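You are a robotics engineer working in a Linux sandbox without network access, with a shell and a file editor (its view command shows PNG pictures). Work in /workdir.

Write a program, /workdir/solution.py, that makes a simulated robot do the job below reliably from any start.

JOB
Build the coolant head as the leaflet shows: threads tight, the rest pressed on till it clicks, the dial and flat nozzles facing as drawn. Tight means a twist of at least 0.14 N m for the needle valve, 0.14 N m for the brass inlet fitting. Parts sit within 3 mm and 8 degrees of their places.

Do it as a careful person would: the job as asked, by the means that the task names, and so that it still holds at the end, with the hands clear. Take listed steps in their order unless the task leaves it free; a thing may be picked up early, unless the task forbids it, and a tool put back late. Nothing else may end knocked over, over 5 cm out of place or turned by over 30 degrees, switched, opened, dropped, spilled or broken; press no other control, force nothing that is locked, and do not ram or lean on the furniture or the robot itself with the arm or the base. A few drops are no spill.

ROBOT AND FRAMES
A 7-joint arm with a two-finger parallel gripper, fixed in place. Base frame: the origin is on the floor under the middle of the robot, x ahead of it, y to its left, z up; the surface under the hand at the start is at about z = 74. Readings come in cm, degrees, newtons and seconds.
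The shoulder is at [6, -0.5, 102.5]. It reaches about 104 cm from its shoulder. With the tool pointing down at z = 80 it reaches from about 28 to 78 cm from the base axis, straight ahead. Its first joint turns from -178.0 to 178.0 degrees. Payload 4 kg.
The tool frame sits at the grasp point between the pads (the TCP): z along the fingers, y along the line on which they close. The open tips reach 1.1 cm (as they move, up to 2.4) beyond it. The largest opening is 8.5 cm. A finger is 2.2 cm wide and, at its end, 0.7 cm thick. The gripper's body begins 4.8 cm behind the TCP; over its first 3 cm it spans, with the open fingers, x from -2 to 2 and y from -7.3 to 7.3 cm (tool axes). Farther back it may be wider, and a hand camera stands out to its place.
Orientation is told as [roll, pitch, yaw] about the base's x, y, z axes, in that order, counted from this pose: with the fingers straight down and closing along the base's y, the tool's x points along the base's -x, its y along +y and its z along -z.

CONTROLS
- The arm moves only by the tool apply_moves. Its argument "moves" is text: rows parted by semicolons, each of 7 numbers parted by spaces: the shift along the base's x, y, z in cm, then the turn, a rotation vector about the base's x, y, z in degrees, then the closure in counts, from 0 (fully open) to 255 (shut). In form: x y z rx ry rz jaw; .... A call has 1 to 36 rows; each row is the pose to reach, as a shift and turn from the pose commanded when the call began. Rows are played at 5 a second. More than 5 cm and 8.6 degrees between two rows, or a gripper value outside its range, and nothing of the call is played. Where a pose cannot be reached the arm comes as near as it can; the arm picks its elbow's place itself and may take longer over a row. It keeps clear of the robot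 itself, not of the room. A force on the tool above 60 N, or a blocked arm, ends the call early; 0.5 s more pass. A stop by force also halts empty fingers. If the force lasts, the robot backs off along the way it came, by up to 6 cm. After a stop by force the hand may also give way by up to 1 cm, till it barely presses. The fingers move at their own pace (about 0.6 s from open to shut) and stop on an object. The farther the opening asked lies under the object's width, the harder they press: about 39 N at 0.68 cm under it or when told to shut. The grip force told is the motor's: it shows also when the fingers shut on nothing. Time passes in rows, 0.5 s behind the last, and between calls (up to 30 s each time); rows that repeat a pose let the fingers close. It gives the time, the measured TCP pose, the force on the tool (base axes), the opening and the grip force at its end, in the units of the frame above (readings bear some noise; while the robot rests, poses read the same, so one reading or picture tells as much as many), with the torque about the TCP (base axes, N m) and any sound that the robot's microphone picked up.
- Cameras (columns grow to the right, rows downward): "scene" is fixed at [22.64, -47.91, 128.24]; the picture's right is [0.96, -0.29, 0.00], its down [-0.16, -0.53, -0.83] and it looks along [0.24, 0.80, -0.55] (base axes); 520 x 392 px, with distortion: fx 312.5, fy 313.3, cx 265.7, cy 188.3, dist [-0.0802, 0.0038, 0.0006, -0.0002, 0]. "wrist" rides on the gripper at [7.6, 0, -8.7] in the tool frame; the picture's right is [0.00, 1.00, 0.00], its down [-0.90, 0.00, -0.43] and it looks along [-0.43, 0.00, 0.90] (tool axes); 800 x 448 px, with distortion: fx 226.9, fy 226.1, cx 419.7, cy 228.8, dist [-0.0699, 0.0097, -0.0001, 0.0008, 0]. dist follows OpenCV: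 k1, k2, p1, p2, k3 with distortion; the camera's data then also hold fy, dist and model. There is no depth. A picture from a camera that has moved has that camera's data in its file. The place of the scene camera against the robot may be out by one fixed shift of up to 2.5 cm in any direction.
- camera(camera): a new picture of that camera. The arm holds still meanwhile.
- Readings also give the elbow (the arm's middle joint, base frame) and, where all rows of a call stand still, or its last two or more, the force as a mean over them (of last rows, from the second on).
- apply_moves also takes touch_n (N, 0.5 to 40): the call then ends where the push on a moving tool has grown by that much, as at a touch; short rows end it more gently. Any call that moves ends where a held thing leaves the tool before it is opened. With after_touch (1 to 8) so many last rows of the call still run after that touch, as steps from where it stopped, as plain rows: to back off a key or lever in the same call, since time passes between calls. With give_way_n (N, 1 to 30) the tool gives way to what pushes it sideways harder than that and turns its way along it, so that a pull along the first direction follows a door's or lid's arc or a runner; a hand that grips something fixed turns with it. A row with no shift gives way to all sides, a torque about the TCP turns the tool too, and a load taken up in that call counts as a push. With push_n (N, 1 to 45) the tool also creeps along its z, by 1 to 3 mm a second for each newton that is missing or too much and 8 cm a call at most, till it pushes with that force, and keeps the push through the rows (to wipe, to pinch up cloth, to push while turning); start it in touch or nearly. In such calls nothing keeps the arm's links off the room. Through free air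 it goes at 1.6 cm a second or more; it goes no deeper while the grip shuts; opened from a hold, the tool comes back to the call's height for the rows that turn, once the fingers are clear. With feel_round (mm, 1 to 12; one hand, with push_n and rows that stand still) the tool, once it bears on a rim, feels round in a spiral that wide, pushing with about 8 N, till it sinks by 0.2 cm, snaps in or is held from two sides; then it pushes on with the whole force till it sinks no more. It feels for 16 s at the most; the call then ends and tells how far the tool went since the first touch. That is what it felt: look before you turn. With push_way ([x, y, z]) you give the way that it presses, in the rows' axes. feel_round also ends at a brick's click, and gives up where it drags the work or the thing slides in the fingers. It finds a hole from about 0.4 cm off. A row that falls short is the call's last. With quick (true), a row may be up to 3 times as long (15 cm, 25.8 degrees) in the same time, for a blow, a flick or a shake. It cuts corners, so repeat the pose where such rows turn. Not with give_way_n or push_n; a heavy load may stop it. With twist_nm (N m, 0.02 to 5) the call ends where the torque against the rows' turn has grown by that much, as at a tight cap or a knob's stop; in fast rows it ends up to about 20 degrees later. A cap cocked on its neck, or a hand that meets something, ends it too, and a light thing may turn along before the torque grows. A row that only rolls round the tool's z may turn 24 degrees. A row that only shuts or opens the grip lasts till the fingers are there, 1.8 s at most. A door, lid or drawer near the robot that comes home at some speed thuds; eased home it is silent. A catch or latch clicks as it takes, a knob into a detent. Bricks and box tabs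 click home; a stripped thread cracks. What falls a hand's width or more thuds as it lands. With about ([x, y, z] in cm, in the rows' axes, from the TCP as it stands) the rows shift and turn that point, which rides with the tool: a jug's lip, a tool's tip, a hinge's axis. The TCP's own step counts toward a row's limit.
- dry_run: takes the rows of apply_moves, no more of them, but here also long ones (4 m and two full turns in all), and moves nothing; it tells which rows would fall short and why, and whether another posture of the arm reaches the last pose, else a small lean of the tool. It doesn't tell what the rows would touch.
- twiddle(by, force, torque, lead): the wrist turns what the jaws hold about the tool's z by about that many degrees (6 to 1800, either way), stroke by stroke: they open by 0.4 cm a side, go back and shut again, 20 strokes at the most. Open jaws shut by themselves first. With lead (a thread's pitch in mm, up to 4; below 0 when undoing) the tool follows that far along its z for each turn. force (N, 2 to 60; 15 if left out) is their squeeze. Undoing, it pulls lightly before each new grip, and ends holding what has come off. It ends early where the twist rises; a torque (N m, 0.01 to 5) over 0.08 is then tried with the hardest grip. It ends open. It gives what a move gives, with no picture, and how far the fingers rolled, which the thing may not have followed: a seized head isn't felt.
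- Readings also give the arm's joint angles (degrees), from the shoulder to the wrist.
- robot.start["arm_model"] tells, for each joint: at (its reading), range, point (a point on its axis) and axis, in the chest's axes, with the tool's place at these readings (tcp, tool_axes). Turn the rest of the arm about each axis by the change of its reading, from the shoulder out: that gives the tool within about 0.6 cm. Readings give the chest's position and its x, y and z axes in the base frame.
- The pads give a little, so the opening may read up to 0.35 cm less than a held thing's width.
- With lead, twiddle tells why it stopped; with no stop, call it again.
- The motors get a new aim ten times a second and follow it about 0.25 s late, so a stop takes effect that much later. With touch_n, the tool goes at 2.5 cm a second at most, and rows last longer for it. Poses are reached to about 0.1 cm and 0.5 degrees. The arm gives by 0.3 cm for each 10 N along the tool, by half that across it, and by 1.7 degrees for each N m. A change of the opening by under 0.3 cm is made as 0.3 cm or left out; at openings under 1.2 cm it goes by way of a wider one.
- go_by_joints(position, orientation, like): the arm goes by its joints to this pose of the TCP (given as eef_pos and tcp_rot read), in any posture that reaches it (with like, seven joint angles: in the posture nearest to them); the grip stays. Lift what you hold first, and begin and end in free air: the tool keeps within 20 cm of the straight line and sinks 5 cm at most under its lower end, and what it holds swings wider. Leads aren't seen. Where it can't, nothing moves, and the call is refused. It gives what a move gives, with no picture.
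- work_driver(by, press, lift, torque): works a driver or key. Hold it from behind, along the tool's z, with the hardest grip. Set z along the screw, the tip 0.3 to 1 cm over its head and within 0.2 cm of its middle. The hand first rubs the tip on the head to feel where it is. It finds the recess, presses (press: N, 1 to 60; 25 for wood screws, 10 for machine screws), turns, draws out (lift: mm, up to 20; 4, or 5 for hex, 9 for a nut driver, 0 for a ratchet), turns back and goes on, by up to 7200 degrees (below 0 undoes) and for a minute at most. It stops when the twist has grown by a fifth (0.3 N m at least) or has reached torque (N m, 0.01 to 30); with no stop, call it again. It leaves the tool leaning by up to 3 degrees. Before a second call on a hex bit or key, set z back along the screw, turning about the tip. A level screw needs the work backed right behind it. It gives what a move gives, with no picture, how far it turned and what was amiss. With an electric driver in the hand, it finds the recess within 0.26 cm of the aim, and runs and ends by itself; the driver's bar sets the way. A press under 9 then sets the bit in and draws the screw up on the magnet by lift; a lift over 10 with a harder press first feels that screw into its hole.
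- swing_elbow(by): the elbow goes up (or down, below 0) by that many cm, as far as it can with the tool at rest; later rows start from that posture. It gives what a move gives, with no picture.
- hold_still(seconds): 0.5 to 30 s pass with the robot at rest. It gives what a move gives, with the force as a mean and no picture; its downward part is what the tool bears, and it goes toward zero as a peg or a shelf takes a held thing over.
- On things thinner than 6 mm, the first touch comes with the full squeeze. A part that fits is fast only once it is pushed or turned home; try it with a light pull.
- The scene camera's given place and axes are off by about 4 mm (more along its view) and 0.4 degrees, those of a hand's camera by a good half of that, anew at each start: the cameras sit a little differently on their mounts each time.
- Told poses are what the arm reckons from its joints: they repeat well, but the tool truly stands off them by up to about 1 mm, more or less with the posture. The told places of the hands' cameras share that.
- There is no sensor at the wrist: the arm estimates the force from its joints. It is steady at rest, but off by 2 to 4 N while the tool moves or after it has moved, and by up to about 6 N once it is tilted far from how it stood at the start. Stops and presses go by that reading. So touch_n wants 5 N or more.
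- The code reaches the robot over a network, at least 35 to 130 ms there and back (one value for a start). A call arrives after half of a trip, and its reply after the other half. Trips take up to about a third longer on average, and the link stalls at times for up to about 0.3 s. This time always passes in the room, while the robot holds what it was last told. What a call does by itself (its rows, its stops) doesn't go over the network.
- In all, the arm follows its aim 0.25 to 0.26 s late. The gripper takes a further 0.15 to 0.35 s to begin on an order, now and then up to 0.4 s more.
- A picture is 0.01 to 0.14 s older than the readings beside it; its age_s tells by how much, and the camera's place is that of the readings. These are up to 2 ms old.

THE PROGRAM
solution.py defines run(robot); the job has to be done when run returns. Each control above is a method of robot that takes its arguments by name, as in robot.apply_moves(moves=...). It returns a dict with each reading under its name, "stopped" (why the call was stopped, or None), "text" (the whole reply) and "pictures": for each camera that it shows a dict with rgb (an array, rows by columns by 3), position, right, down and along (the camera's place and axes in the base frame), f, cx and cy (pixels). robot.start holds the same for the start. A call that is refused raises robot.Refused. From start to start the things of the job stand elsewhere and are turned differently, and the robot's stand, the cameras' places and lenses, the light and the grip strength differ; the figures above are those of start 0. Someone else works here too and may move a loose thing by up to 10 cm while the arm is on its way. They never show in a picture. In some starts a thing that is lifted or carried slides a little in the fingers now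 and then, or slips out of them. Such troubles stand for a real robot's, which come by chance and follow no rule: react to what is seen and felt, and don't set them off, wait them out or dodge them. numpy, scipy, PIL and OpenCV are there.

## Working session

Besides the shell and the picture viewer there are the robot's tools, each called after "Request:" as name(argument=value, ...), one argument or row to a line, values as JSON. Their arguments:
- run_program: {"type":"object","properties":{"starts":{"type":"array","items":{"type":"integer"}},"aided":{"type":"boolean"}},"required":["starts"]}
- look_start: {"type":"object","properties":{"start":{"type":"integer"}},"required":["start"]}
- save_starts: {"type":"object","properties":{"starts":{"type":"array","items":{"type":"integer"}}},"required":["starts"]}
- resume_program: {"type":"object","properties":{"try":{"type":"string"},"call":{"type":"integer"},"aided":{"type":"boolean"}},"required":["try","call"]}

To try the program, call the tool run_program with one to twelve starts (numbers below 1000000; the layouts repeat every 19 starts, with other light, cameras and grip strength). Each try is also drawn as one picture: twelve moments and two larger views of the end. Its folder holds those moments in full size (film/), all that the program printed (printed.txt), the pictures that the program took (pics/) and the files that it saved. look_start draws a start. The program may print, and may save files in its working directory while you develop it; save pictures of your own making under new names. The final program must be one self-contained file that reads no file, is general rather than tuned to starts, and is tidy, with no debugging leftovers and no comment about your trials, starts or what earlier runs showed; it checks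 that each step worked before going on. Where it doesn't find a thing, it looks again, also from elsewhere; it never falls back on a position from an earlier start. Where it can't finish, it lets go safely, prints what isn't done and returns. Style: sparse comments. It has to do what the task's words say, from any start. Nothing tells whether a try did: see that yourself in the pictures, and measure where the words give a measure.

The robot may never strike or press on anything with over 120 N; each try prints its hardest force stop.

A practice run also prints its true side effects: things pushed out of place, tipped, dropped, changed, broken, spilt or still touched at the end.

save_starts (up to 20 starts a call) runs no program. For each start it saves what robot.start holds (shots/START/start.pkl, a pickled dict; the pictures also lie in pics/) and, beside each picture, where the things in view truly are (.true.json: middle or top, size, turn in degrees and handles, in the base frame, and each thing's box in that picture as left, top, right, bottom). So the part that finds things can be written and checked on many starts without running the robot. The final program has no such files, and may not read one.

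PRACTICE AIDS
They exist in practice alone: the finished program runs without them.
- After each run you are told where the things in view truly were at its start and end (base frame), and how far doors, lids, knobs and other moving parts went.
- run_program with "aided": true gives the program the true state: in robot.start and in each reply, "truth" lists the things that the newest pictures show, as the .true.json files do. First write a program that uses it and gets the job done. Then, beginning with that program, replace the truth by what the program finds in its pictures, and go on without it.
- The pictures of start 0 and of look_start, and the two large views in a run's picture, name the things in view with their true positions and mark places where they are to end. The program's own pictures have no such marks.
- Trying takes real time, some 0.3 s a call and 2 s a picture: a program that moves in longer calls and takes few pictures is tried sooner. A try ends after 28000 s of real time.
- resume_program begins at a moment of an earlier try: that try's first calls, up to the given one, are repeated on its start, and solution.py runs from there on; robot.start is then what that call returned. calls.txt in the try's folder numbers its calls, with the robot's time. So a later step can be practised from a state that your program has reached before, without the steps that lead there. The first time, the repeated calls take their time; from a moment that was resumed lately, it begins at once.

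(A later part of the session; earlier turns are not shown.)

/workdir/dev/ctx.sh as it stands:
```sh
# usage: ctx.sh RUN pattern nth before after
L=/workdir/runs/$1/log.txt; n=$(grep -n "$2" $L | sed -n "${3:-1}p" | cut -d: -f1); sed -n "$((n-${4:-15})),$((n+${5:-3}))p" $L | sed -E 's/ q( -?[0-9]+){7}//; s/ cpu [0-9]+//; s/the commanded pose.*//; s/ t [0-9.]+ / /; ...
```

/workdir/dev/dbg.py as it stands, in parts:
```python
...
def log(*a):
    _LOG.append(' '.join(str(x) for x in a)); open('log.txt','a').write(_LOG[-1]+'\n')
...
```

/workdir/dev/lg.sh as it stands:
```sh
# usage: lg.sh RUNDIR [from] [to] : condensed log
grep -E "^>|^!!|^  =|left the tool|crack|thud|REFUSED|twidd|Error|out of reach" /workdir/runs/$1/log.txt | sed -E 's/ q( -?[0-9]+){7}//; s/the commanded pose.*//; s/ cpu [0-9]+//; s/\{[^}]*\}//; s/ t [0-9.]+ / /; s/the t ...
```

```bash
cd /workdir && cat src/d_bench.py
```

```text
# ---------------------------------------------------------------- what is on the bench

CELL, CELLS = 0.15, 1400
NOTHING = -1000.0


class Part:
    """A part with its pose; propped if it may lean on something, seat once it is in one."""

    def __init__(self, kind, pose, propped=False):
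        self.kind, self.pose, self.propped = kind, pose, propped
        self.seat, self.held, self.doubts, self.rolled = None, None, 0, 0.0
        self.fast = self.lost = self.fresh = False

    def lose(self):
        self.lost, self.seat = True, None

    @property
    def middle(self):
        return self.pose(self.kind.middle)

    @property
    def lying(self):
        return lies(self.pose)

    @property
    def askew(self):
        return self.kind.turn_needed(azimuth(self.pose.R[:, 0]) - azimuth(self.seat.R[:, 0]))


def solids_of(parts):
    return [part.pose(v) for part in parts for _, v in part.kind.pieces]


class Relief:
    """Heights of what stands on the bench, grown by several margins."""

    def __init__(self, bench, parts):
        heights = bench.stamped(bench.floor, solids_of(parts))
        self.bench, self.bare, self.layers = bench, (bench.usable & (heights < bench.table))[::4, ::4].copy(), []
        for k in range(1, 11):
            heights = cv2.dilate(heights, disc(1) if k % 2 == 0 else np.ones((3, 3), np.uint8))
            if k in (1, 2, 3, 5, 10):
                self.layers.insert(0, (k * CELL, np.float16(heights - bench.table)))

    def free(self):
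        """For every fourth cell, how far the bench round it is bare."""
        return ndimage.distance_transform_edt(self.bare) * 4 * CELL

    def bare_round(self, points):
        i, j = self.bench.cells(points)
        return self.free[i // 4, j // 4].min()

    def room(self, points):
        """The widest margin that all the points keep."""
        cells, height = self.bench.cells(points), points[..., 2] - self.bench.table
        return next((margin for margin, layer in self.layers if (height - layer[cells] > 0.7 * margin).all()), 0.0)

    def clear(self, points):
        height = points[..., 2] - self.bench.table
        return height.min() > 3.0 and (height - self.layers[0][1][self.bench.cells(points)] > 1.2).all()


def match_holes(holes, spots):
    """The pose that puts most of a hole pattern on the spots, and which holes it puts there."""
    a, b = holes[:, 0] + 1j * holes[:, 1], spots[:, 0] + 1j * spots[:, 1]
    da, db = a[:, None] - a, b[:, None] - b
    i, j, k, m = np.nonzero((np.abs(np.abs(da)[..., None, None] - np.abs(db)) < 0.45) & np.triu(np.abs(da) > 9)[..., None, None])
    if not len(i):
        return None, np.zeros(len(a), bool)
    turn = np.exp(1j * np.angle(db[k, m] / da[i, j]))
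    shift = (b[k] + b[m] - turn * (a[i] + a[j])) / 2
    miss = np.abs((turn[:, None] * a + shift[:, None])[..., None] - b).min(-1)
    best = np.minimum(miss, 0.7).sum(1).argmin()
    pose = Pose(spin(Z * np.degrees(np.angle(turn[best]))), [shift[best].real, shift[best].imag, spots[0, 2]])
    return pose, miss[best] < 0.5


def sightings(fixture, pose, views):
    found = [(k, hole, view.hole(pose(hole), radius)) for k, view in enumerate(views)
             for hole, radius in zip(fixture.holes, fixture.radii)]
    return [sighting for sighting in found if sighting[2] is not None]


class Bench:
    def __init__(self, shoulder, table):
        self.shoulder, self.table = shoulder, table
        self.origin = shoulder[:2] - CELL * CELLS / 2
        self.floor = np.full((CELLS, CELLS), table + 17, np.float32)
        self.usable = np.zeros((CELLS, CELLS), bool)
        self.manifold, self.fixtures, self.parts, self.cached = None, [], [], {}

    def cells(self, points):
        index = np.clip(((points[..., :2] - self.origin) / CELL + 0.5).astype(int), 0, CELLS - 1)
        return index[..., 0], index[..., 1]

    def grid(self, every):
        span = np.arange(0, CELLS, every) * CELL
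        return np.stack(np.meshgrid(self.origin[0] + span, self.origin[1] + span, [self.table], indexing="ij"), -1)[:, :, 0]

    def stamped(self, heights, solids):
        """A copy of a map of heights with convex solids set on it."""
        heights = heights.copy()
        for solid in solids:
            (i0, i1), (j0, j1) = self.cells(np.array([solid.min(0), solid.max(0)]))
            xy = self.origin + CELL * np.stack(np.mgrid[i0:i1 + 1, j0:j1 + 1], -1)
            faces = ConvexHull(solid).equations
            up = faces[:, 2] > -1e-6
            level = -(xy @ faces[:, :2].T + faces[:, 3]) / np.where(up, np.maximum(faces[:, 2], 1e-6), faces[:, 2])
            top, window = level[..., up].min(-1), heights[i0:i1 + 1, j0:j1 + 1]
            window[:] = np.where(top >= level[..., ~up].max(-1), np.maximum(window, top), window)
        return heights

    def others(self, *skip):
        return [part for part in self.parts if part not in skip and not part.held and not part.lost]

    def relief(self, *skip):
        parts = self.others(*skip)
        key = (self.table, *[part.pose.p.tobytes() for part in parts])
        if key not in self.cached:
            self.cached = dict(list(self.cached.items())[-2:])
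            self.cached[key] = Relief(self, parts)
        return self.cached[key]

    def ground(self, point):
        return max(self.table, float(self.floor[self.cells(point)]))

    def find_manifold(self, view):
        pose, hits = match_holes(MANIFOLD.holes, view.spots(self.table + MANIFOLD.height))
        if hits.sum() >= 10 and hits[0]:
            self.manifold = pose

    def calibrate(self, views):
        """Fits the manifold's pose and the hand camera's seat to the ports as all the views show them."""
        eye = views[0].eye
        for _ in range(2):
            seen, start = sightings(MANIFOLD, self.manifold, views), self.manifold
            if len(seen) < 25:
                raise Trouble("the manifold's ports are not seen clearly")

            def pose(x):
                return Pose(spin(Z * x[9]) @ start.R, start.p + x[6:9])

            def residual(x):
                sway, ports = x[10:].reshape(-1, 3), pose(x)
                cams = [view.told * Pose(spin(x[3:6]), x[:3]) + d for view, d in zip(views, sway)]
                return np.concatenate([views[k].project(ports(hole), cams[k]) - uv for k, hole, uv in seen] + [3 * x[10:], .3 * x[:6]])

            x = least_squares(residual, np.r_[eye.shift, eye.turn, np.zeros(4 + 3 * len(views))], loss="soft_l1", f_scale=0.3).x
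            eye.shift, eye.turn, self.manifold = x[:3], x[3:6], pose(x)
            for view in views:
                view.reseat()
        self.table = self.manifold.p[2] - MANIFOLD.height

    def agreed(self, views, colour, points, sought=None):
        """How much the views that show some points see a colour there, leaving out what is known if a kind is sought."""
        total, weight = 0.0, 10.0
        for view in views:
            seen = view.colour(colour) * (~self.clutter(view, sought, view.cam.p - Z) if sought else 1)
            shown = view.shows(points) * view.scale(points) ** 2
            total, weight = total + view.sample(seen, points) * shown, weight + shown
        return np.float32(total / weight)

    def find_blocks(self, views):
        """Finds the two storage blocks by their holes, and the hoses that stand in one."""
        top = self.table + HOSE_BLOCK.height
        grid = self.grid(3)[45:-45, 45:-45] + Z * 6.0
        hoses = grid[peaks(cv2.GaussianBlur(self.agreed(views, BLUE, grid), (0, 0), 1.5), 0.55, 6)][:8] * [1, 1, 0] + Z * top
        spots = np.vstack([view.spots(top) for view in views])
        close = np.linalg.norm(spots[:, None] - spots, axis=-1) < 0.45
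        local = np.abs(self.manifold.inv()(spots))
        chosen = (close.sum(1) >= 3) & (close.argmax(1) == np.arange(len(spots))) & ((local[:, 0] > 5) | (local[:, 1] > 17))
        spots = (close @ spots / close.sum(1, keepdims=True))[chosen]
        self.fixtures, standing = [(MANIFOLD, self.manifold)], []
        for fixture, points in ((VALVE_BLOCK, spots), (HOSE_BLOCK, np.vstack([spots, hoses]))):
            rough, hits = match_holes(fixture.holes, points)
            if hits.sum() < len(hits) - 1:
                continue
            face = skin(fixture.solids[0] * [.8, .95, 0], 1.0)
            rough = min((rough + rough.R[:, 1] * k * np.ptp(fixture.holes[:2, 1]) for k in (0, -1, 1)),
                        key=lambda pose: self.agreed(views, BENCH, pose(face)).mean())
            seen = sightings(fixture, rough, views)

            def pose(x):
                return Pose(spin(Z * x[2]) @ rough.R, rough.p + [x[0], x[1], 0])

            x = least_squares(lambda x: np.concatenate([views[k].project(pose(x)(hole)) - uv for k, hole, uv in seen] + [.3 * x]),
                              np.zeros(3), loss="soft_l1", f_scale=0.3).x
            self.fixtures.append((fixture, pose(x)))
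            for hole in pose(x)(fixture.holes):
                levels = np.arange(2.0, 16.0, 0.2)
                blue = self.agreed(views, BLUE, hole + levels[:, None] * Z) > 0.72
                if blue[:12].mean() > 0.8:
                    kind = min(HOSES, key=lambda k: abs(k.length - k.depth - levels[0] - 0.2 * blue.sum()))
                    standing.append(Part(kind, Pose(np.eye(3), hole - Z * kind.depth)))
        return standing

    def map_surroundings(self, views, least):
        """Heights of the fixtures, of strange things at least that wide, and of walls beyond the bench."""
        every = 4
        grid, step = self.grid(every), CELL * every

        def votes(points):
            return sum((view.sample(view.colour(BENCH), points) > 0.5) & view.shows(points) for view in views)

        bare = (votes(grid) >= 2).astype(np.uint8)
        labels = ndimage.label(cv2.morphologyEx(bare, cv2.MORPH_OPEN, disc(3)))[0]
        outline = cv2.convexHull(cv2.findNonZero((labels == np.bincount(labels[labels > 0]).argmax()).astype(np.uint8)))
        bench = cv2.fillConvexPoly(np.zeros_like(bare), outline, 1)
        near = (np.linalg.norm(grid[..., :2] - self.shoulder[:2], axis=-1) < 55).astype(np.uint8)
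        open_air = cv2.fillConvexPoly(np.zeros_like(bare), cv2.convexHull(cv2.findNonZero(bench | near)), 1)

        fixtures = [pose(solid) for fixture, pose in self.fixtures for solid in fixture.solids]
        fixed = self.stamped(np.full_like(self.floor, NOTHING), fixtures)
        known = cv2.dilate(np.uint8(self.stamped(fixed, solids_of(self.others()))[::every, ::every] > 0), disc(2))
        strange = cv2.morphologyEx(cv2.erode(bench, disc(3)) & (1 - bare) & (1 - known), cv2.MORPH_OPEN, disc(int(least / 2 / step)))

        heights = np.where(cv2.dilate(open_air, disc(14)) > 0, NOTHING, self.table + 70).astype(np.float32)
        i, j = np.nonzero(strange)
        for level in np.arange(2.0, 32.0, 2.0):
            heights[i, j] = self.table + level
            hidden = votes(grid[i, j] + Z * level) < 2
            i, j = i[hidden], j[hidden]

        def fine(coarse):
            return np.roll(np.kron(coarse, np.ones((every, every), coarse.dtype)), -every // 2, (0, 1))

        self.floor, self.cached = np.maximum(fixed, fine(cv2.dilate(heights, disc(1)))), {}
        self.usable = fine(cv2.erode(bench, disc(1)) & (1 - cv2.dilate(strange, disc(1)))) > 0

    def in_sight(self, view, point):
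        ray = point + np.arange(1.0, 30.0, 0.4)[:, None] * unit(view.cam.p - point)
        return bool(view.shows(point, 12)) and (ray[:, 2] > self.floor[self.cells(ray)]).all()

    def clutter(self, view, kind, point, *skip):
        """Mask of the pixels that say nothing about a part at a point: what is before it, or coloured like it."""
        solids = []
        for part in self.others(*skip):
            before = view.scale(part.middle) > view.scale(point)
            solids += [part.pose(v) for c, v in part.kind.pieces if before or c in kind.colours]
        for fixture, pose in self.fixtures:
            low, high = fixture.solids[0][[0, -1]]
            beyond, cam = [np.r_[p - high, low - p] for p in (pose.inv()(point), pose.inv()(view.cam.p))]
            if cam[beyond.argmax()] < 0:
                solids.append(pose(fixture.solids[0]))
            if DARK in kind.colours:
                solids += [pose(solid) for solid in fixture.solids[1:]]
            if DARK in kind.colours or (BRASS in kind.colours and fixture is MANIFOLD):
                solids += [pose(hole + ring(1.05, 0.0)) for hole in fixture.holes]
        return view.cover(solids, 1)

    def patches(self, kind, points, views, *skip):
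        return [Patch(view, kind, points, self.clutter(view, kind, points.mean(0), *skip), [points]) for view in views]

    def best_views(self, views, point, most):
        views = [view for view in views if self.in_sight(view, point)]
        return sorted(views, key=lambda view: -view.scale(point) * unit(view.cam.p - point)[2])[:most]

    def candidates(self, kind, views, most):
        """Places where the views agree on a part's colour that nothing known accounts for."""
        usable = self.usable[::2, ::2]
        grid = self.grid(2)
        grid[..., 2] = np.maximum(self.floor[::2, ::2], self.table) + 1.0
        score = np.zeros(usable.shape, np.float32)
        score[usable] = self.agreed(views, kind.colour, grid[usable], kind)
        return grid[peaks((cv2.GaussianBlur(score, (0, 0), 2.2) - cv2.GaussianBlur(score, (0, 0), 8)) * usable, 0.08, 8)][:most]

    def rest(self, kind, patches, start):
        """Fits a part's place and heading on level ground."""
        free = lies(start) or kind.flat
        return fit(patches, lambda x: start.turned(Z * x[2], start(kind.mark)) + [x[0], x[1], 0], np.zeros(3),
                   [.04, .04, 1], [3, 3, 60 if free else 1])

    def lean(self, kind, patches, start):
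        """Fits a part that may be raised or tilted."""
        mark = start(kind.mark)
        across = unit(np.cross(Z, start.R[:, 2])) if lies(start) else X
        return fit(patches, lambda x: start.turned(across * x[3] + np.cross(start.R[:, 2], across) * x[4], mark) + x[:3],
                   np.zeros(5), [.04, .04, .04, 1, 1], [2, 2, .5, 12, 40], (1.0, 0.0))

    def identify(self, kind, spot, views, *skip):
        """The best fit of a kind of part at a spot, lying or standing."""
        reach = max(kind.mark[2], kind.length - kind.mark[2]) + 0.8
        patches = self.patches(kind, spot + lathe((-1.0, reach), (1.5, reach)), self.best_views(views, spot, 3), *skip)
        ways = [(az, lean, roll) for lean, roll in ways_to_lie(kind) for az in range(0, 360, 15)]
        if kind.length < 6:
            ways += [(az, lean, 0) for lean in (-90, 90) for az in range(0, 180, 30 if kind.flat else 180)]
        starts = [patch.centred(resting(kind, *spot[:2], az, lean, spot[2] - 1.0, roll)) for patch in patches[:1] for az, lean, roll in ways]
        starts.sort(key=lambda pose: sum(np.square(patch.misfit(pose, 1.0)).sum() for patch in patches))
        starts = [pose for k, pose in enumerate(starts) if all(turn_between(pose.R, other.R) > 25 for other in starts[:k])]
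        return max((self.rest(kind, patches, start) for start in starts[:4]), default=Match([], None),
                   key=lambda match: match.gain * (1.0 if lies(match.pose) else 0.93))

    def place(self, kind, pose, views):
        """A new part at a fitted pose, fitted freely if it touches something."""
        part, points = Part(kind, pose), pose(kind.points)
        part.propped = Relief(self, self.others()).room(points) < 0.25 or points[:, 2].min() > self.table + 0.2
        if part.propped:
            patches = self.patches(kind, points, self.best_views(views, pose(kind.mark) + Z * 0.5, 5))
            leaning = self.lean(kind, patches, pose)
            if leaning.likeness > Match(patches, pose).likeness + 0.03:
                part.pose = leaning.pose
        self.parts.append(part)
        return part

    def search(self, kinds, views):
        """Looks for these parts in the views; returns the kinds that it did not find."""
        missing = []
        for kind in (k for k in (*HOSES[::-1], VALVE, GAUGE, INLET, STOPPER) for _ in range(kinds.count(k))):
            matches = [self.identify(kind, spot, views) for spot in self.candidates(kind, views, 4)]
            best = max(matches, key=lambda match: match.trust * min(1, 2 * match.sight), default=None)
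            if best and best.trust > 0.68:
                self.place(kind, best.pose, views)
            else:
                missing.append(kind)
        nozzles = [kind for kind in kinds if kind in NOZZLES]
        spots = self.candidates(nozzles[0], views, len(nozzles) + 1) if nozzles else []
        matches = [[self.identify(kind, spot, views) for kind in nozzles] for spot in spots]
        if matches:
            for i, j in zip(*linear_sum_assignment([[match.likeness for match in row] for row in matches], maximize=True)):
                if matches[i][j].likeness > 0.68:
                    self.place(nozzles[j], matches[i][j].pose, views)
                    nozzles[j] = None
        return missing + [kind for kind in nozzles if kind]
```

```bash
cd /workdir && sh dev/lg.sh 042_start81 | tail -42; cat dev/dbg.py; ls runs/042_start81
```

```text
 = letgo end [ 0.23 0.08 -1.64]
> take long hose G(r0.0 c0.1 t15 w2.0 o4.4 sq1)
 = refit 33 long hose like 0.97 sight 0.99 moved [ 0.11 -0.22 0. ] turn 0.8 
 = inhand 34 long hose like 0.94 -> 0.97 (0.97) lat 0.12 ax 0.01 turn 0.1
 = push 30 lat -0.03 rad -0.05 dz -0.13 CLICK Fz 4.2 sunk 1.63
 = letgo end [ 0.34 -0.02 -1.63]
> take needle nozzle G(r0.1 c1.5 t45 w2.1 o4.5 sq1)
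 = refit 35 needle nozzle like 0.98 sight 0.87 moved [0.08 0.02 0. ] turn 0.4 
 = inhand 36 needle nozzle like 0.79 -> 0.80 (0.79) lat 0.05 ax -0.15 turn 0.1
 = push 20 lat 0.01 rad -0.00 dz -0.65 CLICK Fz 3.3 sunk 0.82
 = letgo end [ 0.07 0.12 -0.82]
> take round nozzle G(r0.3 c0.1 t20 w2.1 o4.5 sq0)
 = refit 37 round nozzle like 0.98 sight 0.99 moved [-0.11 0.04 0. ] turn 0.6 
> lay_down
> take round nozzle G(r0.0 c1.9 t45 w2.1 o4.5 sq1)
 = refit 38 round nozzle like 0.99 sight 0.99 moved [-0.33 0.01 0. ] turn 6.8 
 = inhand 39 round nozzle like 0.79 -> 0.82 (0.84) lat 0.25 ax 0.22 turn 4.6
 = push 20 lat -0.00 rad -0.01 dz -0.03 Fz 4.1 sunk -0.27
 = push 20 feel lat 0.22 rad 0.04 dz -0.98 held Fz 2.5 sunk 0.54
 = push 32 lat 0.01 rad 0.01 dz -0.27 Fz 2.8 sunk 0.75
 = letgo end [ 0.22 0.2 -0.75]
> take flat nozzle G(r0.0 c1.7 t61 w2.1 o4.5 sq1)
 = refit 40 flat nozzle like 0.99 sight 1.00 moved [ 0.14 -0.05 0. ] turn 0.5 
 = inhand 41 flat nozzle like 0.95 -> 0.95 (0.96) lat 0.02 ax -0.07 turn 0.4
 = push 20 lat -0.02 rad 0.01 dz -0.64 CLICK Fz 2.7 sunk 0.73
 = letgo end [ 0.05 0.07 -0.73]
> square_up flat nozzle
 = refit 42 flat nozzle like 0.96 sight 0.75 moved [ 0.07 -0.04 0. ] turn 5.9 
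> take fan nozzle G(r0.3 c0.0 t0 w4.0 o6.4 sq0)
 = refit 43 fan nozzle like 0.99 sight 1.00 moved [0.08 0.05 0. ] turn 0.3 
> lay_down
> take fan nozzle G(r0.0 c1.8 t57 w2.1 o4.5 sq1)
 = refit 44 fan nozzle like 0.98 sight 1.00 moved [ 0.06 -0.09 0. ] turn 0.1 
 = inhand 45 fan nozzle like 0.81 -> 0.82 (0.87) lat 0.01 ax 0.13 turn 0.1
 = push 20 lat -0.00 rad 0.01 dz -0.72 CLICK Fz 3.0 sunk 0.95
 = letgo end [ 0.07 0.2 -0.95]
> square_up fan nozzle
 = refit 46 fan nozzle like 0.77 sight 0.99 moved [-0.01 0.12 0. ] turn 0.1 
> square_up fan nozzle
 = refit 47 fan nozzle like 0.98 sight 0.99 moved [ 0.04 -0.09 0. ] turn 1.0 
> square_up flat nozzle
 = refit 48 flat nozzle like 0.91 sight 0.61 moved [0.09 0.01 0. ] turn 5.7 


np.set_printoptions(precision=2,suppress=True,linewidth=170)
import time as _time
_KNOWN=('t:','eef_pos','tcp_rot','contact_force','wrist_torque','finger_gap','grasp_force','joint','elbow','chest','mean force')
_LOG=[]
def log(*a):
    _LOG.append(' '.join(str(x) for x in a)); open('log.txt','a').write(_LOG[-1]+'\n')
class Spy:
    def __init__(s,robot): s.r=robot; s.start=robot.start; s.Refused=robot.Refused; s.n=0
    def __getattr__(s,name):
        f=getattr(s.r,name)
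        def call(**kw):
            try: o=f(**kw)
            except s.Refused as e:
                s.n+=1; log('   #%d'%s.n,name,'REFUSED',str(e)[:200],np.array(kw.get('position',0)),np.round(kw.get('like',0))); raise
            s.n+=1
            if 'eef_pos' not in o: log('   #%d'%s.n,name); return o
            ex=[l[:110] for l in o['text'].split('\n') if not l.startswith(_KNOWN)]
            arg={k:v for k,v in kw.items() if k not in('moves','position','orientation','like')}
            if 'moves' in kw: r=kw['moves'].split(';'); arg='%dr [%s] %s'%(len(r),' '.join('%g'%round(float(v),2) for v in r[-1].split()),arg or '')
            if 'like' in kw: arg='dq %d'%np.abs(np.array(kw['like'])-o['joint angles']).max()
            log('   #%d'%s.n,name[:5],arg,'t',o['t'],'p',*o['eef_pos'],'q',*[round(v) for v in o['joint angles']],'F',*[round(v,1) for v in o.get('mean force',o['contact_force'])],'gap',o['finger_gap'],*ex)
            return o
        return call
_ci=Chain.__init__
def _c(self,start,tool):
    _ci(self,start,tool); self.tool=Pose(np.eye(3),np.zeros(3))
    p,R=self.forward(np.radians(start['joint angles'])[None])[:2]
    _ci(self,start,Pose(R[0],p[0]).inv()*tool)
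Chain.__init__=_c
calls.txt
film
film.png
fits.jpg
hand001.pkl
hand004.pkl
hand007.pkl
hand012.pkl
hand015.pkl
hand019.pkl
hand023.pkl
hand028.pkl
hand030.pkl
hand032.pkl
hand034.pkl
hand036.pkl
hand039.pkl
hand041.pkl
hand045.pkl
log.txt
pics
printed.txt
solution.py
```

```bash
cd /workdir && sh dev/lg.sh 042_start86 | tail -42; cat tmp/q8.py; cat tmp/q9.py
```

```text
!! lay_down on the way, the held thing left the tool; 
 #614 apply 3r [0 0 0 0 0 0 255] p 46.62 23.93 105.24 gap 0.0 heard: thud
> find_again flat nozzle 
> take_stock 
 = stock 14 missing ['flat nozzle'] table 74.01 
!! find_again the flat nozzle is nowhere to be seen
> find_again flat nozzle 
> take_stock 
 = stock 14 missing ['flat nozzle'] table 74.01 
!! find_again the flat nozzle is nowhere to be seen
> find_again flat nozzle 
> take_stock 
 = stock 14 missing ['flat nozzle'] table 74.01 
!! find_again the flat nozzle is nowhere to be seen
> find_again flat nozzle 
> take_stock 
 = stock 14 missing ['flat nozzle'] table 74.01 
!! find_again the flat nozzle is nowhere to be seen
> find_again flat nozzle 
> take_stock 
 = stock 14 missing ['flat nozzle'] table 74.01 
!! find_again the flat nozzle is nowhere to be seen
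> find_again flat nozzle 
> take_stock 
 = stock 14 missing ['flat nozzle'] table 74.01 
!! find_again the flat nozzle is nowhere to be seen
> find_again flat nozzle 
> take_stock 
 = stock 14 missing ['flat nozzle'] table 74.01 
!! find_again the flat nozzle is nowhere to be seen
> find_again flat nozzle 
> take_stock 
 = stock 14 missing ['flat nozzle'] table 74.01 
!! find_again the flat nozzle is nowhere to be seen
> find_again flat nozzle 
> take_stock 
 = stock 14 missing ['flat nozzle'] table 74.01 
!! find_again the flat nozzle is nowhere to be seen
> find_again flat nozzle 
> take_stock 
 = stock 14 missing ['flat nozzle'] table 74.01 
!! find_again the flat nozzle is nowhere to be seen
import glob,re,numpy as np
seen=set()
for f in sorted(glob.glob('runs/0[1-4]*_start*/log.txt')):
    L=open(f).read().split('\n'); part=''; last=None
    for k,l in enumerate(L):
        if l.startswith('> take '): part=l[7:].split('  ')[0]
        m=re.match(r'\s+#(\d+) (\w+) (.*?) t ([\d.]+) p (\S+) (\S+) (\S+) q',l)
        if m and 'left the tool' in l:
            p=np.array(m.groups()[4:7],float); rest='\n'.join(L[k:])
            r=re.search(r'= refit \d+ '+part+r' .*?mid \[(.*?)\]',rest); lost='nowhere' in rest and part+' is nowhere' in rest
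            q=np.array(r[1].split(),float) if r else None
            key=(f[9:17],part,round(p[0]))
            if key in seen: continue
            seen.add(key)
            print(f[5:16],'%-15s'%part,m[2],p.round(),'h %2.0f'%(p[2]-76),'-> %s d %2.0f'%(q[:2].round(),np.hypot(*(q-p)[:2])) if r else 'LOST')
import glob,re,numpy as np
R=[]
for f in sorted(glob.glob('runs/0[2-4]*_start*/log.txt')):
    cur=None
    for l in open(f):
        m=re.match(r'  = inhand (\d+) (.*) like .* lat (\S+) ax (\S+) turn (\S+)',l)
        if m: cur=(m[2],float(m[3]),float(m[5])) if 'nozzle' in m[2] else None
        if cur and l.startswith('  = push'):
            R.append((*cur,'CLICK' in l,float(l.split()[-1]))); cur=None
for name in ('needle','round','flat','fan'):
    for lo,hi in ((0,.8),(.8,1.5),(1.5,2.5),(2.5,9)):
        v=[r for r in R if r[0].startswith(name) and lo<=r[2]<hi]
        print(name,lo,'n',len(v),'click',sum(r[3] for r in v),'rim',sum(r[4]<0.2 for r in v),end=' | ')
    print()
```

```bash
cd /workdir && cat > tmp/q10.py <<'E'
import glob,re
for f in sorted(glob.glob('runs/0[3-4]*_start*/log.txt')):
    cur=None; seq=[]
    def flush():
        if cur and (len(seq)>1 or (seq and 'CLICK' not in seq[-1] and 'valve' not in cur and 'inlet' not in cur)): print(f[5:16],cur,' | '.join(seq))
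    for l in open(f):
        m=re.match(r'  = inhand (\d+) (.*) like .* lat (\S+) ax (\S+) turn (\S+)',l)
        if m or l.startswith('> '):
            flush(); seq=[]
            cur=(m[2]+' l'+m[3]+' t'+m[5]) if m else l[2:].split(' cpu')[0].strip() if l.startswith('> fasten') else None
        if l.startswith('  = push'): seq.append(re.sub(r' Fz \S+','',l[9:].strip()).replace('  ',' ').replace('  ',' '))
    flush()
E
python3 tmp/q10.py | cut -c1-260 | tail -70
```

```text
031_start62 medium hose l-0.01 t0.7 10 feel lat 0.06 rad -0.45 dz -1.46 sunk 1.65 | 30 lat 0.09 rad -0.18 dz -0.32 sunk 1.97 | 30 feel lat -0.69 rad 0.66 dz -0.05 sunk 2.01 | 42 lat 0.23 rad -0.67 dz -2.99 CLICK sunk 4.99
031_start62 round nozzle l0.07 t0.5 20 lat 0.00 rad -0.02 dz -0.13 sunk -0.14 | 20 feel lat 0.40 rad -0.03 dz -0.93 CLICK held sunk 0.82
031_start63 short hose l-0.06 t0.4 10 feel lat 0.01 rad -0.02 dz -1.42 held sunk 1.50 | 30 lat 0.06 rad -0.11 dz -0.18 CLICK sunk 1.67
031_start63 needle nozzle l0.11 t4.1 20 lat -0.04 rad 0.00 dz -0.48 sunk 0.66 | 20 feel lat -0.20 rad -0.01 dz -0.06 sunk 0.77 | 32 lat -0.01 rad 0.06 dz -0.29 CLICK sunk 1.03
037_start61 pressure gauge l0.06 t0.0 10 feel lat 0.01 rad -0.05 dz -1.33 held sunk 1.32
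037_start61 short hose l0.08 t0.3 10 feel lat -0.10 rad 0.36 dz -1.34 sunk 1.61 | 30 lat 0.03 rad -0.22 dz -0.17 CLICK sunk 1.77
037_start64 medium hose l-0.10 t0.4 10 feel lat 0.17 rad -0.47 dz -1.42 sunk 1.93 | 30 lat 0.04 rad -0.09 dz -0.07 sunk 2.00 | 30 feel lat -0.58 rad 0.46 dz -0.08 sunk 2.08 | 42 lat 0.17 rad -0.59 dz -2.99 CLICK sunk 5.07
037_start65 pressure gauge l-0.04 t0.6 10 feel lat 0.10 rad -0.07 dz -1.38 held sunk 1.52
037_start65 medium hose l0.22 t0.1 10 feel lat 0.59 rad 0.06 dz -1.51 held sunk 1.54 | 30 lat -0.10 rad 0.11 dz -0.14 CLICK sunk 1.68
037_start65 long hose l0.20 t0.1 10 feel lat 0.54 rad -0.07 dz -1.50 held sunk 1.51 | 30 lat -0.26 rad 0.14 dz -0.15 CLICK sunk 1.66
037_start65 round nozzle l0.34 t3.4 20 lat 0.03 rad -0.03 dz -0.09 sunk -0.17 | 20 feel lat 0.44 rad -0.07 dz -0.56 held sunk 0.43 | 32 lat 0.01 rad -0.01 dz -0.52 CLICK sunk 0.90
037_start65 fan nozzle l0.19 t0.0 20 lat 0.02 rad -0.02 dz -0.50 sunk 0.67 | 20 feel lat 0.06 rad -0.02 dz -0.36 CLICK held sunk 1.02
037_start66 pressure gauge l0.10 t0.9 10 feel lat 0.05 rad 0.17 dz -0.86 sunk 1.49
037_start66 short hose l-0.06 t0.0 10 feel lat 0.15 rad 0.00 dz -1.38 held sunk 1.47 | 30 lat -0.03 rad -0.05 dz -0.14 CLICK sunk 1.60
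037_start66 medium hose l-0.06 t0.2 10 feel lat 0.17 rad 0.07 dz -1.39 held sunk 1.51 | 30 lat -0.08 rad -0.18 dz -0.14 CLICK sunk 1.64
038_start67 short hose l-0.08 t0.4 10 feel lat 0.05 rad 0.26 dz -1.47 held sunk 1.50 | 30 lat 0.03 rad -0.14 dz -0.14 CLICK sunk 1.63
038_start67 medium hose l0.09 t0.1 10 feel lat -0.01 rad -0.33 dz -1.46 sunk 1.54 | 30 lat 0.04 rad 0.23 dz -0.12 CLICK sunk 1.66
038_start67 needle nozzle l0.10 t0.4 20 lat -0.00 rad -0.01 dz -0.10 sunk -0.07 | 20 feel lat 0.24 rad 0.15 dz -0.91 CLICK held sunk 0.85
038_start68 medium hose l-0.05 t0.1 10 feel lat -0.06 rad 0.02 dz -1.40 held sunk 1.48 | 30 lat 0.02 rad -0.15 dz -0.15 CLICK sunk 1.63
038_start68 round nozzle l0.04 t2.1 20 lat 0.01 rad 0.09 dz -0.46 sunk 0.50 | 20 feel lat -0.12 rad -0.05 dz -0.02 sunk 0.53 | 32 lat 0.00 rad 0.03 dz -0.41 CLICK sunk 0.91
038_start69 pressure gauge l0.26 t2.7 10 feel lat 0.05 rad -0.15 dz -1.44 held sunk 1.49
038_start69 short hose l0.17 t0.3 10 feel lat 0.05 rad 0.12 dz -1.37 held sunk 1.48 | 30 lat 0.05 rad -0.10 dz -0.17 CLICK sunk 1.64
038_start69 medium hose l-0.00 t0.8 10 feel lat 0.08 rad -0.04 dz -1.38 held sunk 1.49 | 30 lat -0.05 rad -0.12 dz -0.14 CLICK sunk 1.63
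038_start70 pressure gauge l-0.04 t0.3 10 feel lat -0.03 rad 0.39 dz -1.51 sunk 1.53
038_start71 short hose l-0.06 t0.1 10 feel lat 0.05 rad 0.36 dz -1.39 sunk 1.53 | 30 lat 0.00 rad -0.27 dz -0.16 CLICK sunk 1.68
038_start71 medium hose l-0.01 t0.4 10 feel lat 0.08 rad 0.03 dz -1.40 held sunk 1.86 | 30 lat 0.04 rad -0.12 dz -0.11 CLICK sunk 1.97
038_start72 pressure gauge l0.01 t0.0 10 feel lat 0.02 rad 0.05 dz -1.40 held sunk 1.50
038_start72 medium hose l-0.07 t0.2 10 feel lat -0.25 rad 0.37 dz -1.52 held sunk 1.88 | 30 lat 0.01 rad -0.02 dz -0.16 CLICK sunk 2.04
040_start73 pressure gauge l-0.02 t0.6 10 feel lat -0.00 rad -0.10 dz -1.35 held sunk 1.47
040_start73 short hose l-0.03 t0.0 10 feel lat -0.20 rad 0.30 dz -1.37 sunk 1.51 | 30 lat 0.15 rad -0.16 dz -0.17 CLICK sunk 1.68
040_start73 medium hose l-0.12 t0.3 10 feel lat 0.07 rad -0.17 dz -1.35 held sunk 1.49 | 30 lat -0.05 rad -0.11 dz -0.15 CLICK sunk 1.64
040_start73 needle nozzle l0.16 t3.1 20 lat 0.00 rad 0.01 dz -0.44 sunk 0.65 | 20 feel lat -0.13 rad -0.02 dz -0.21 sunk 0.85 | 32 lat 0.01 rad 0.03 dz -0.28 CLICK sunk 1.10
040_start73 round nozzle l0.21 t2.5 20 lat -0.03 rad 0.01 dz -0.42 sunk 0.58 | 20 feel lat -0.04 rad -0.02 dz -0.20 held sunk 0.78 | 32 lat -0.00 rad 0.03 dz -0.34 CLICK sunk 1.06
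040_start74 short hose l-0.05 t0.3 10 feel lat 0.03 rad -0.11 dz -1.37 held sunk 1.49 | 30 lat 0.02 rad -0.03 dz -0.17 CLICK sunk 1.66
040_start74 medium hose l-0.04 t0.1 10 feel lat 0.23 rad 0.05 dz -1.36 held sunk 1.49 | 30 lat -0.07 rad -0.08 dz -0.17 CLICK sunk 1.66
040_start75 short hose l0.04 t0.5 10 feel lat -0.08 rad -0.02 dz -1.37 held sunk 1.49 | 30 lat 0.07 rad -0.08 dz -0.16 CLICK sunk 1.65
040_start76 pressure gauge l0.17 t1.8 10 feel lat 0.13 rad -0.23 dz -1.29 sunk 1.57
040_start76 short hose l-0.07 t0.5 10 feel lat -0.01 rad 0.04 dz -1.36 held sunk 1.47 | 30 lat -0.01 rad -0.08 dz -0.13 CLICK sunk 1.60
040_start76 long hose l0.12 t0.0 10 feel lat -0.26 rad 0.47 dz -1.56 held sunk 1.86 | 30 lat 0.01 rad 0.10 dz -0.14 CLICK sunk 2.00
040_start77 pressure gauge l0.04 t0.2 10 feel lat -0.15 rad -0.31 dz -1.50 held sunk 1.52
040_start77 needle nozzle l0.06 t0.2 20 lat -0.00 rad 0.00 dz -0.41 sunk 0.58 | 20 feel lat -0.09 rad -0.00 dz -0.32 CLICK held sunk 0.90
040_start79 pressure gauge l0.21 t4.3 10 feel lat -0.00 rad -0.25 dz -1.44 held sunk 1.42
040_start79 short hose l-0.05 t0.3 10 feel lat 0.14 rad 0.21 dz -1.41 held sunk 1.46 | 30 lat -0.05 rad -0.11 dz -0.17 CLICK sunk 1.62
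040_start79 medium hose l-0.11 t0.5 10 feel lat -0.17 rad 0.00 dz -1.36 held sunk 1.47 | 30 lat 0.02 rad -0.09 dz -0.13 CLICK sunk 1.60
040_start79 long hose l-0.04 t0.2 10 feel lat 0.11 rad -0.47 dz -1.43 sunk 1.59 | 30 lat 0.10 rad -0.11 dz -0.07 sunk 1.66 | 30 feel lat -0.21 rad 1.13 dz 0.00 sunk 1.66 | 42 lat -0.02 rad -0.36 dz -0.21 CLICK sunk 1.86
040_start79 round nozzle l0.17 t1.3 20 lat -0.01 rad 0.02 dz -0.57 sunk 0.82 | 20 feel lat -0.02 rad -0.01 dz -0.12 CLICK sunk 0.95
040_start80 short hose l0.00 t0.2 10 feel lat -0.19 rad 0.02 dz -1.43 held sunk 1.47 | 30 lat 0.02 rad -0.04 dz -0.12 CLICK sunk 1.59
040_start80 medium hose l-0.10 t0.5 10 feel lat -0.24 rad 0.23 dz -1.46 held sunk 1.47 | 30 lat 0.15 rad -0.13 dz -0.15 CLICK sunk 1.62
040_start80 fan nozzle l0.14 t1.4 20 lat -0.01 rad -0.01 dz -0.10 sunk -0.18 | 20 feel lat 0.51 rad -0.01 dz -0.54 held sunk 0.35 | 32 lat 0.01 rad 0.02 dz -0.20 sunk 0.50
040_start80 fan nozzle l0.06 t0.8 20 lat -0.01 rad 0.01 dz -0.44 sunk 0.77 | 20 feel lat 0.05 rad -0.01 dz 0.00 sunk 0.78 | 32 lat -0.00 rad -0.01 dz -0.43 CLICK sunk 1.17
042_start78 short hose l0.11 t0.0 10 feel lat 0.22 rad 0.02 dz -1.40 held sunk 1.49 | 30 lat -0.09 rad 0.04 dz -0.17 CLICK sunk 1.65
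042_start78 medium hose l0.02 t0.4 10 feel lat 0.03 rad -0.45 dz -1.40 sunk 1.58 | 30 lat -0.02 rad 0.02 dz -0.08 sunk 1.66 | 30 feel lat -0.38 rad 0.20 dz -0.05 sunk 1.70 | 42 lat 0.36 rad -0.38 dz -2.44 CLICK sunk 4.15
042_start78 needle nozzle l0.05 t3.1 20 lat 0.00 rad 0.08 dz -0.25 sunk 0.39 | 20 feel lat 0.03 rad -0.02 dz -0.08 sunk 0.46 | 32 lat 0.02 rad 0.05 dz -0.71 CLICK sunk 1.12
042_start81 pressure gauge l-0.03 t0.8 10 feel lat -0.03 rad -0.21 dz -1.43 sunk 1.32
042_start81 short hose l0.13 t0.1 10 feel lat -0.01 rad -0.05 dz -1.34 held sunk 1.49 | 30 lat 0.03 rad 0.04 dz -0.16 CLICK sunk 1.65
042_start81 round nozzle l0.25 t4.6 20 lat -0.00 rad -0.01 dz -0.03 sunk -0.27 | 20 feel lat 0.22 rad 0.04 dz -0.98 held sunk 0.54 | 32 lat 0.01 rad 0.01 dz -0.27 sunk 0.75
042_start82 short hose l0.10 t0.3 10 feel lat -0.04 rad -0.44 dz -1.37 sunk 1.53 | 30 lat 0.03 rad -0.02 dz -0.06 sunk 1.59 | 30 feel lat -0.12 rad 0.34 dz -0.01 sunk 1.60 | 42 lat 0.13 rad -0.46 dz -2.10 CLICK sunk 3.69
042_start82 medium hose l0.01 t0.4 10 feel lat -0.03 rad -0.08 dz -1.37 held sunk 1.52 | 30 lat -0.01 rad -0.02 dz -0.13 CLICK sunk 1.65
042_start83 short hose l0.15 t0.2 10 feel lat 0.13 rad 0.37 dz -1.31 sunk 1.49 | 30 lat -0.06 rad -0.21 dz -0.19 CLICK sunk 1.67
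042_start83 medium hose l0.02 t0.7 10 feel lat 0.01 rad 0.07 dz -1.37 held sunk 1.51 | 30 lat -0.02 rad -0.04 dz -0.13 CLICK sunk 1.64
042_start83 flat nozzle l-0.17 t3.0 20 lat -0.02 rad -0.01 dz 0.00 sunk -0.19 | 20 feel lat -0.14 rad -0.14 dz -0.96 held sunk 0.47 | 32 lat -0.03 rad -0.01 dz -0.13 sunk 0.53
042_start84 pressure gauge l0.17 t1.3 10 feel lat -0.10 rad -0.13 dz -1.52 held sunk 1.21
042_start84 needle nozzle l0.22 t0.4 20 lat -0.04 rad -0.00 dz -0.59 sunk 0.62 | 20 feel lat -0.03 rad -0.06 dz -0.49 held sunk 0.71 | 32 lat -0.01 rad 0.05 dz -1.25 CLICK sunk 1.88
042_start84 fan nozzle l-0.02 t0.8 20 lat -0.00 rad 0.00 dz -0.34 sunk 0.68 | 20 feel lat 0.05 rad -0.06 dz -0.20 held sunk 0.73 | 32 lat 0.00 rad 0.11 dz -1.00 sunk 1.69
042_start85 pressure gauge l0.02 t0.2 10 feel lat 0.12 rad -0.06 dz -1.51 held sunk 1.35
042_start85 medium hose l-0.02 t0.1 10 feel lat 0.19 rad 0.00 dz -1.36 held sunk 1.50 | 30 lat -0.08 rad 0.08 dz -0.16 CLICK sunk 1.65
042_start86 short hose l0.14 t0.0 10 feel lat 0.24 rad 0.09 dz -1.39 held sunk 1.52 | 30 lat -0.12 rad 0.05 dz -0.15 CLICK sunk 1.66
042_start86 needle nozzle l0.17 t3.6 20 lat 0.03 rad -0.03 dz -0.14 sunk 0.01 | 20 feel lat 0.13 rad -0.09 dz -1.13 CLICK held sunk 1.05
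042_start86 round nozzle l0.23 t4.2 20 lat 0.00 rad -0.01 dz -0.02 sunk -0.15 | 20 feel lat 0.20 rad -0.29 dz -0.88 held sunk 0.61 | 32 lat 0.02 rad 0.09 dz -0.72 CLICK sunk 1.26
042_start87 short hose l0.07 t0.1 10 feel lat -0.08 rad 0.19 dz -1.36 held sunk 1.49 | 30 lat 0.05 rad -0.10 dz -0.15 CLICK sunk 1.63
```

```bash
cd /workdir && grep -l "heard.*pop" runs/*/log.txt; for f in $(grep -l "heard.*pop" runs/*/log.txt); do echo $f; grep -B7 -A3 "heard.*pop" $f | sed -E 's/ q( -?[0-9]+){7}//' | cut -c1-190; done | head -70; cat runs/0[3-4]*/log.txt | grep -o "heard: [a-z, ]*" | sort | uniq -c
```

```text
runs/031_start62/log.txt
runs/037_start64/log.txt
runs/031_start62/log.txt
  = push 30  lat 0.09 rad -0.18 dz -0.32   Fz 28.8 sunk 1.97
   #497 apply 12r [0 0 0 0 0 0 255] {'push_n': 30, 'push_way': [0, 0, -1], 'feel_round': 5} t 1419.2 p 58.34 7.76 86.74 F -1.0 -1.5 6.7 gap 1.99 the tool went since the first touch: [-0.81, 
  = push 30 feel lat -0.69 rad 0.66 dz -0.05   Fz 8.1 sunk 2.01
   #498 apply 12r [0 0 0 0 0 0 255] {'push_n': 42, 'push_way': [0, 0, -1]} t 1422.2 p 59.07 7.61 83.75 F 0.7 -12.3 27.7 gap 1.96 heard: snap
  = push 42  lat 0.23 rad -0.67 dz -2.99 CLICK  Fz 28.2 sunk 4.99
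  = letgo end [ 0.94  0.19 -4.99]
   #499 apply 3r [0 0 0 0 0 0 155]  t 1424.7 p 58.97 7.41 83.74 F -0.6 -1.5 -0.8 gap 3.33
   #500 apply 4r [0 0 4.5 0 0 0 155]  t 1426.0 p 58.06 8.33 86.04 F 2.3 -2.5 -3.8 gap 3.36 heard: pop
> take long hose  G(r0.0 c0.1 t15 w2.0 o4.4 sq1) cpu 77
   #501 apply 4r [-1.01 0.72 4.79 0.99 1.83 0.41 155]  t 1429.9 p 57.06 9.34 90.95 F 0.4 -0.1 -1.8 gap 3.33
   #502 apply 3r [0 0 0 0 0 0 30]  t 1431.4 p 57.07 9.31 90.95 F 0.6 0.3 -2.3 gap 7.52
runs/037_start64/log.txt
  = push 30 feel lat -0.58 rad 0.46 dz -0.08   Fz 9.6 sunk 2.08
   #572 apply 12r [0 0 0 0 0 0 255] {'push_n': 42, 'push_way': [0, 0, -1]} t 1583.1 p 59.52 7.7 83.97 F -0.2 -7.6 27.8 gap 1.93 heard: snap
  = push 42  lat 0.17 rad -0.59 dz -2.99 CLICK  Fz 28.4 sunk 5.07
  = letgo end [ 0.87  0.16 -5.07]
   #573 apply 3r [0 0 0 0 0 0 156]  t 1585.6 p 59.51 7.55 83.96 F 0.5 0.6 1.3 gap 3.33
   #574 apply 4r [0 0 4.5 0 0 0 156]  t 1587.0 p 58.73 8.07 86.29 F 2.4 -4.0 -2.6 gap 3.39
> take long hose  G(r0.0 c0.1 t0 w2.0 o4.4 sq1) cpu 88
   #575 apply 4r [-0.79 0.37 4.82 0.44 1.29 0.01 156]  t 1589.6 p 58.02 8.88 91.38 F 0.0 1.7 -0.2 gap 3.33 heard: pop
   #576 apply 3r [0 0 0 0 0 0 30]  t 1591.4 p 58.03 8.88 91.38 F -0.0 1.7 0.1 gap 7.56
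   #577 go_by dq 1 t 1593.3 p 67.67 -0.58 93.71 F -0.1 1.4 0.6 gap 7.56
   #578 go_by dq 1 t 1595.2 p 72.19 -12.1 95.58 F 0.7 0.4 0.3 gap 7.56
      2 heard: pop
    339 heard: snap
      8 heard: snap stopped in row 
      1 heard: snap, snap
      3 heard: thud
      1 heard: thud stopped
      1 heard: thud, thud stopped
```

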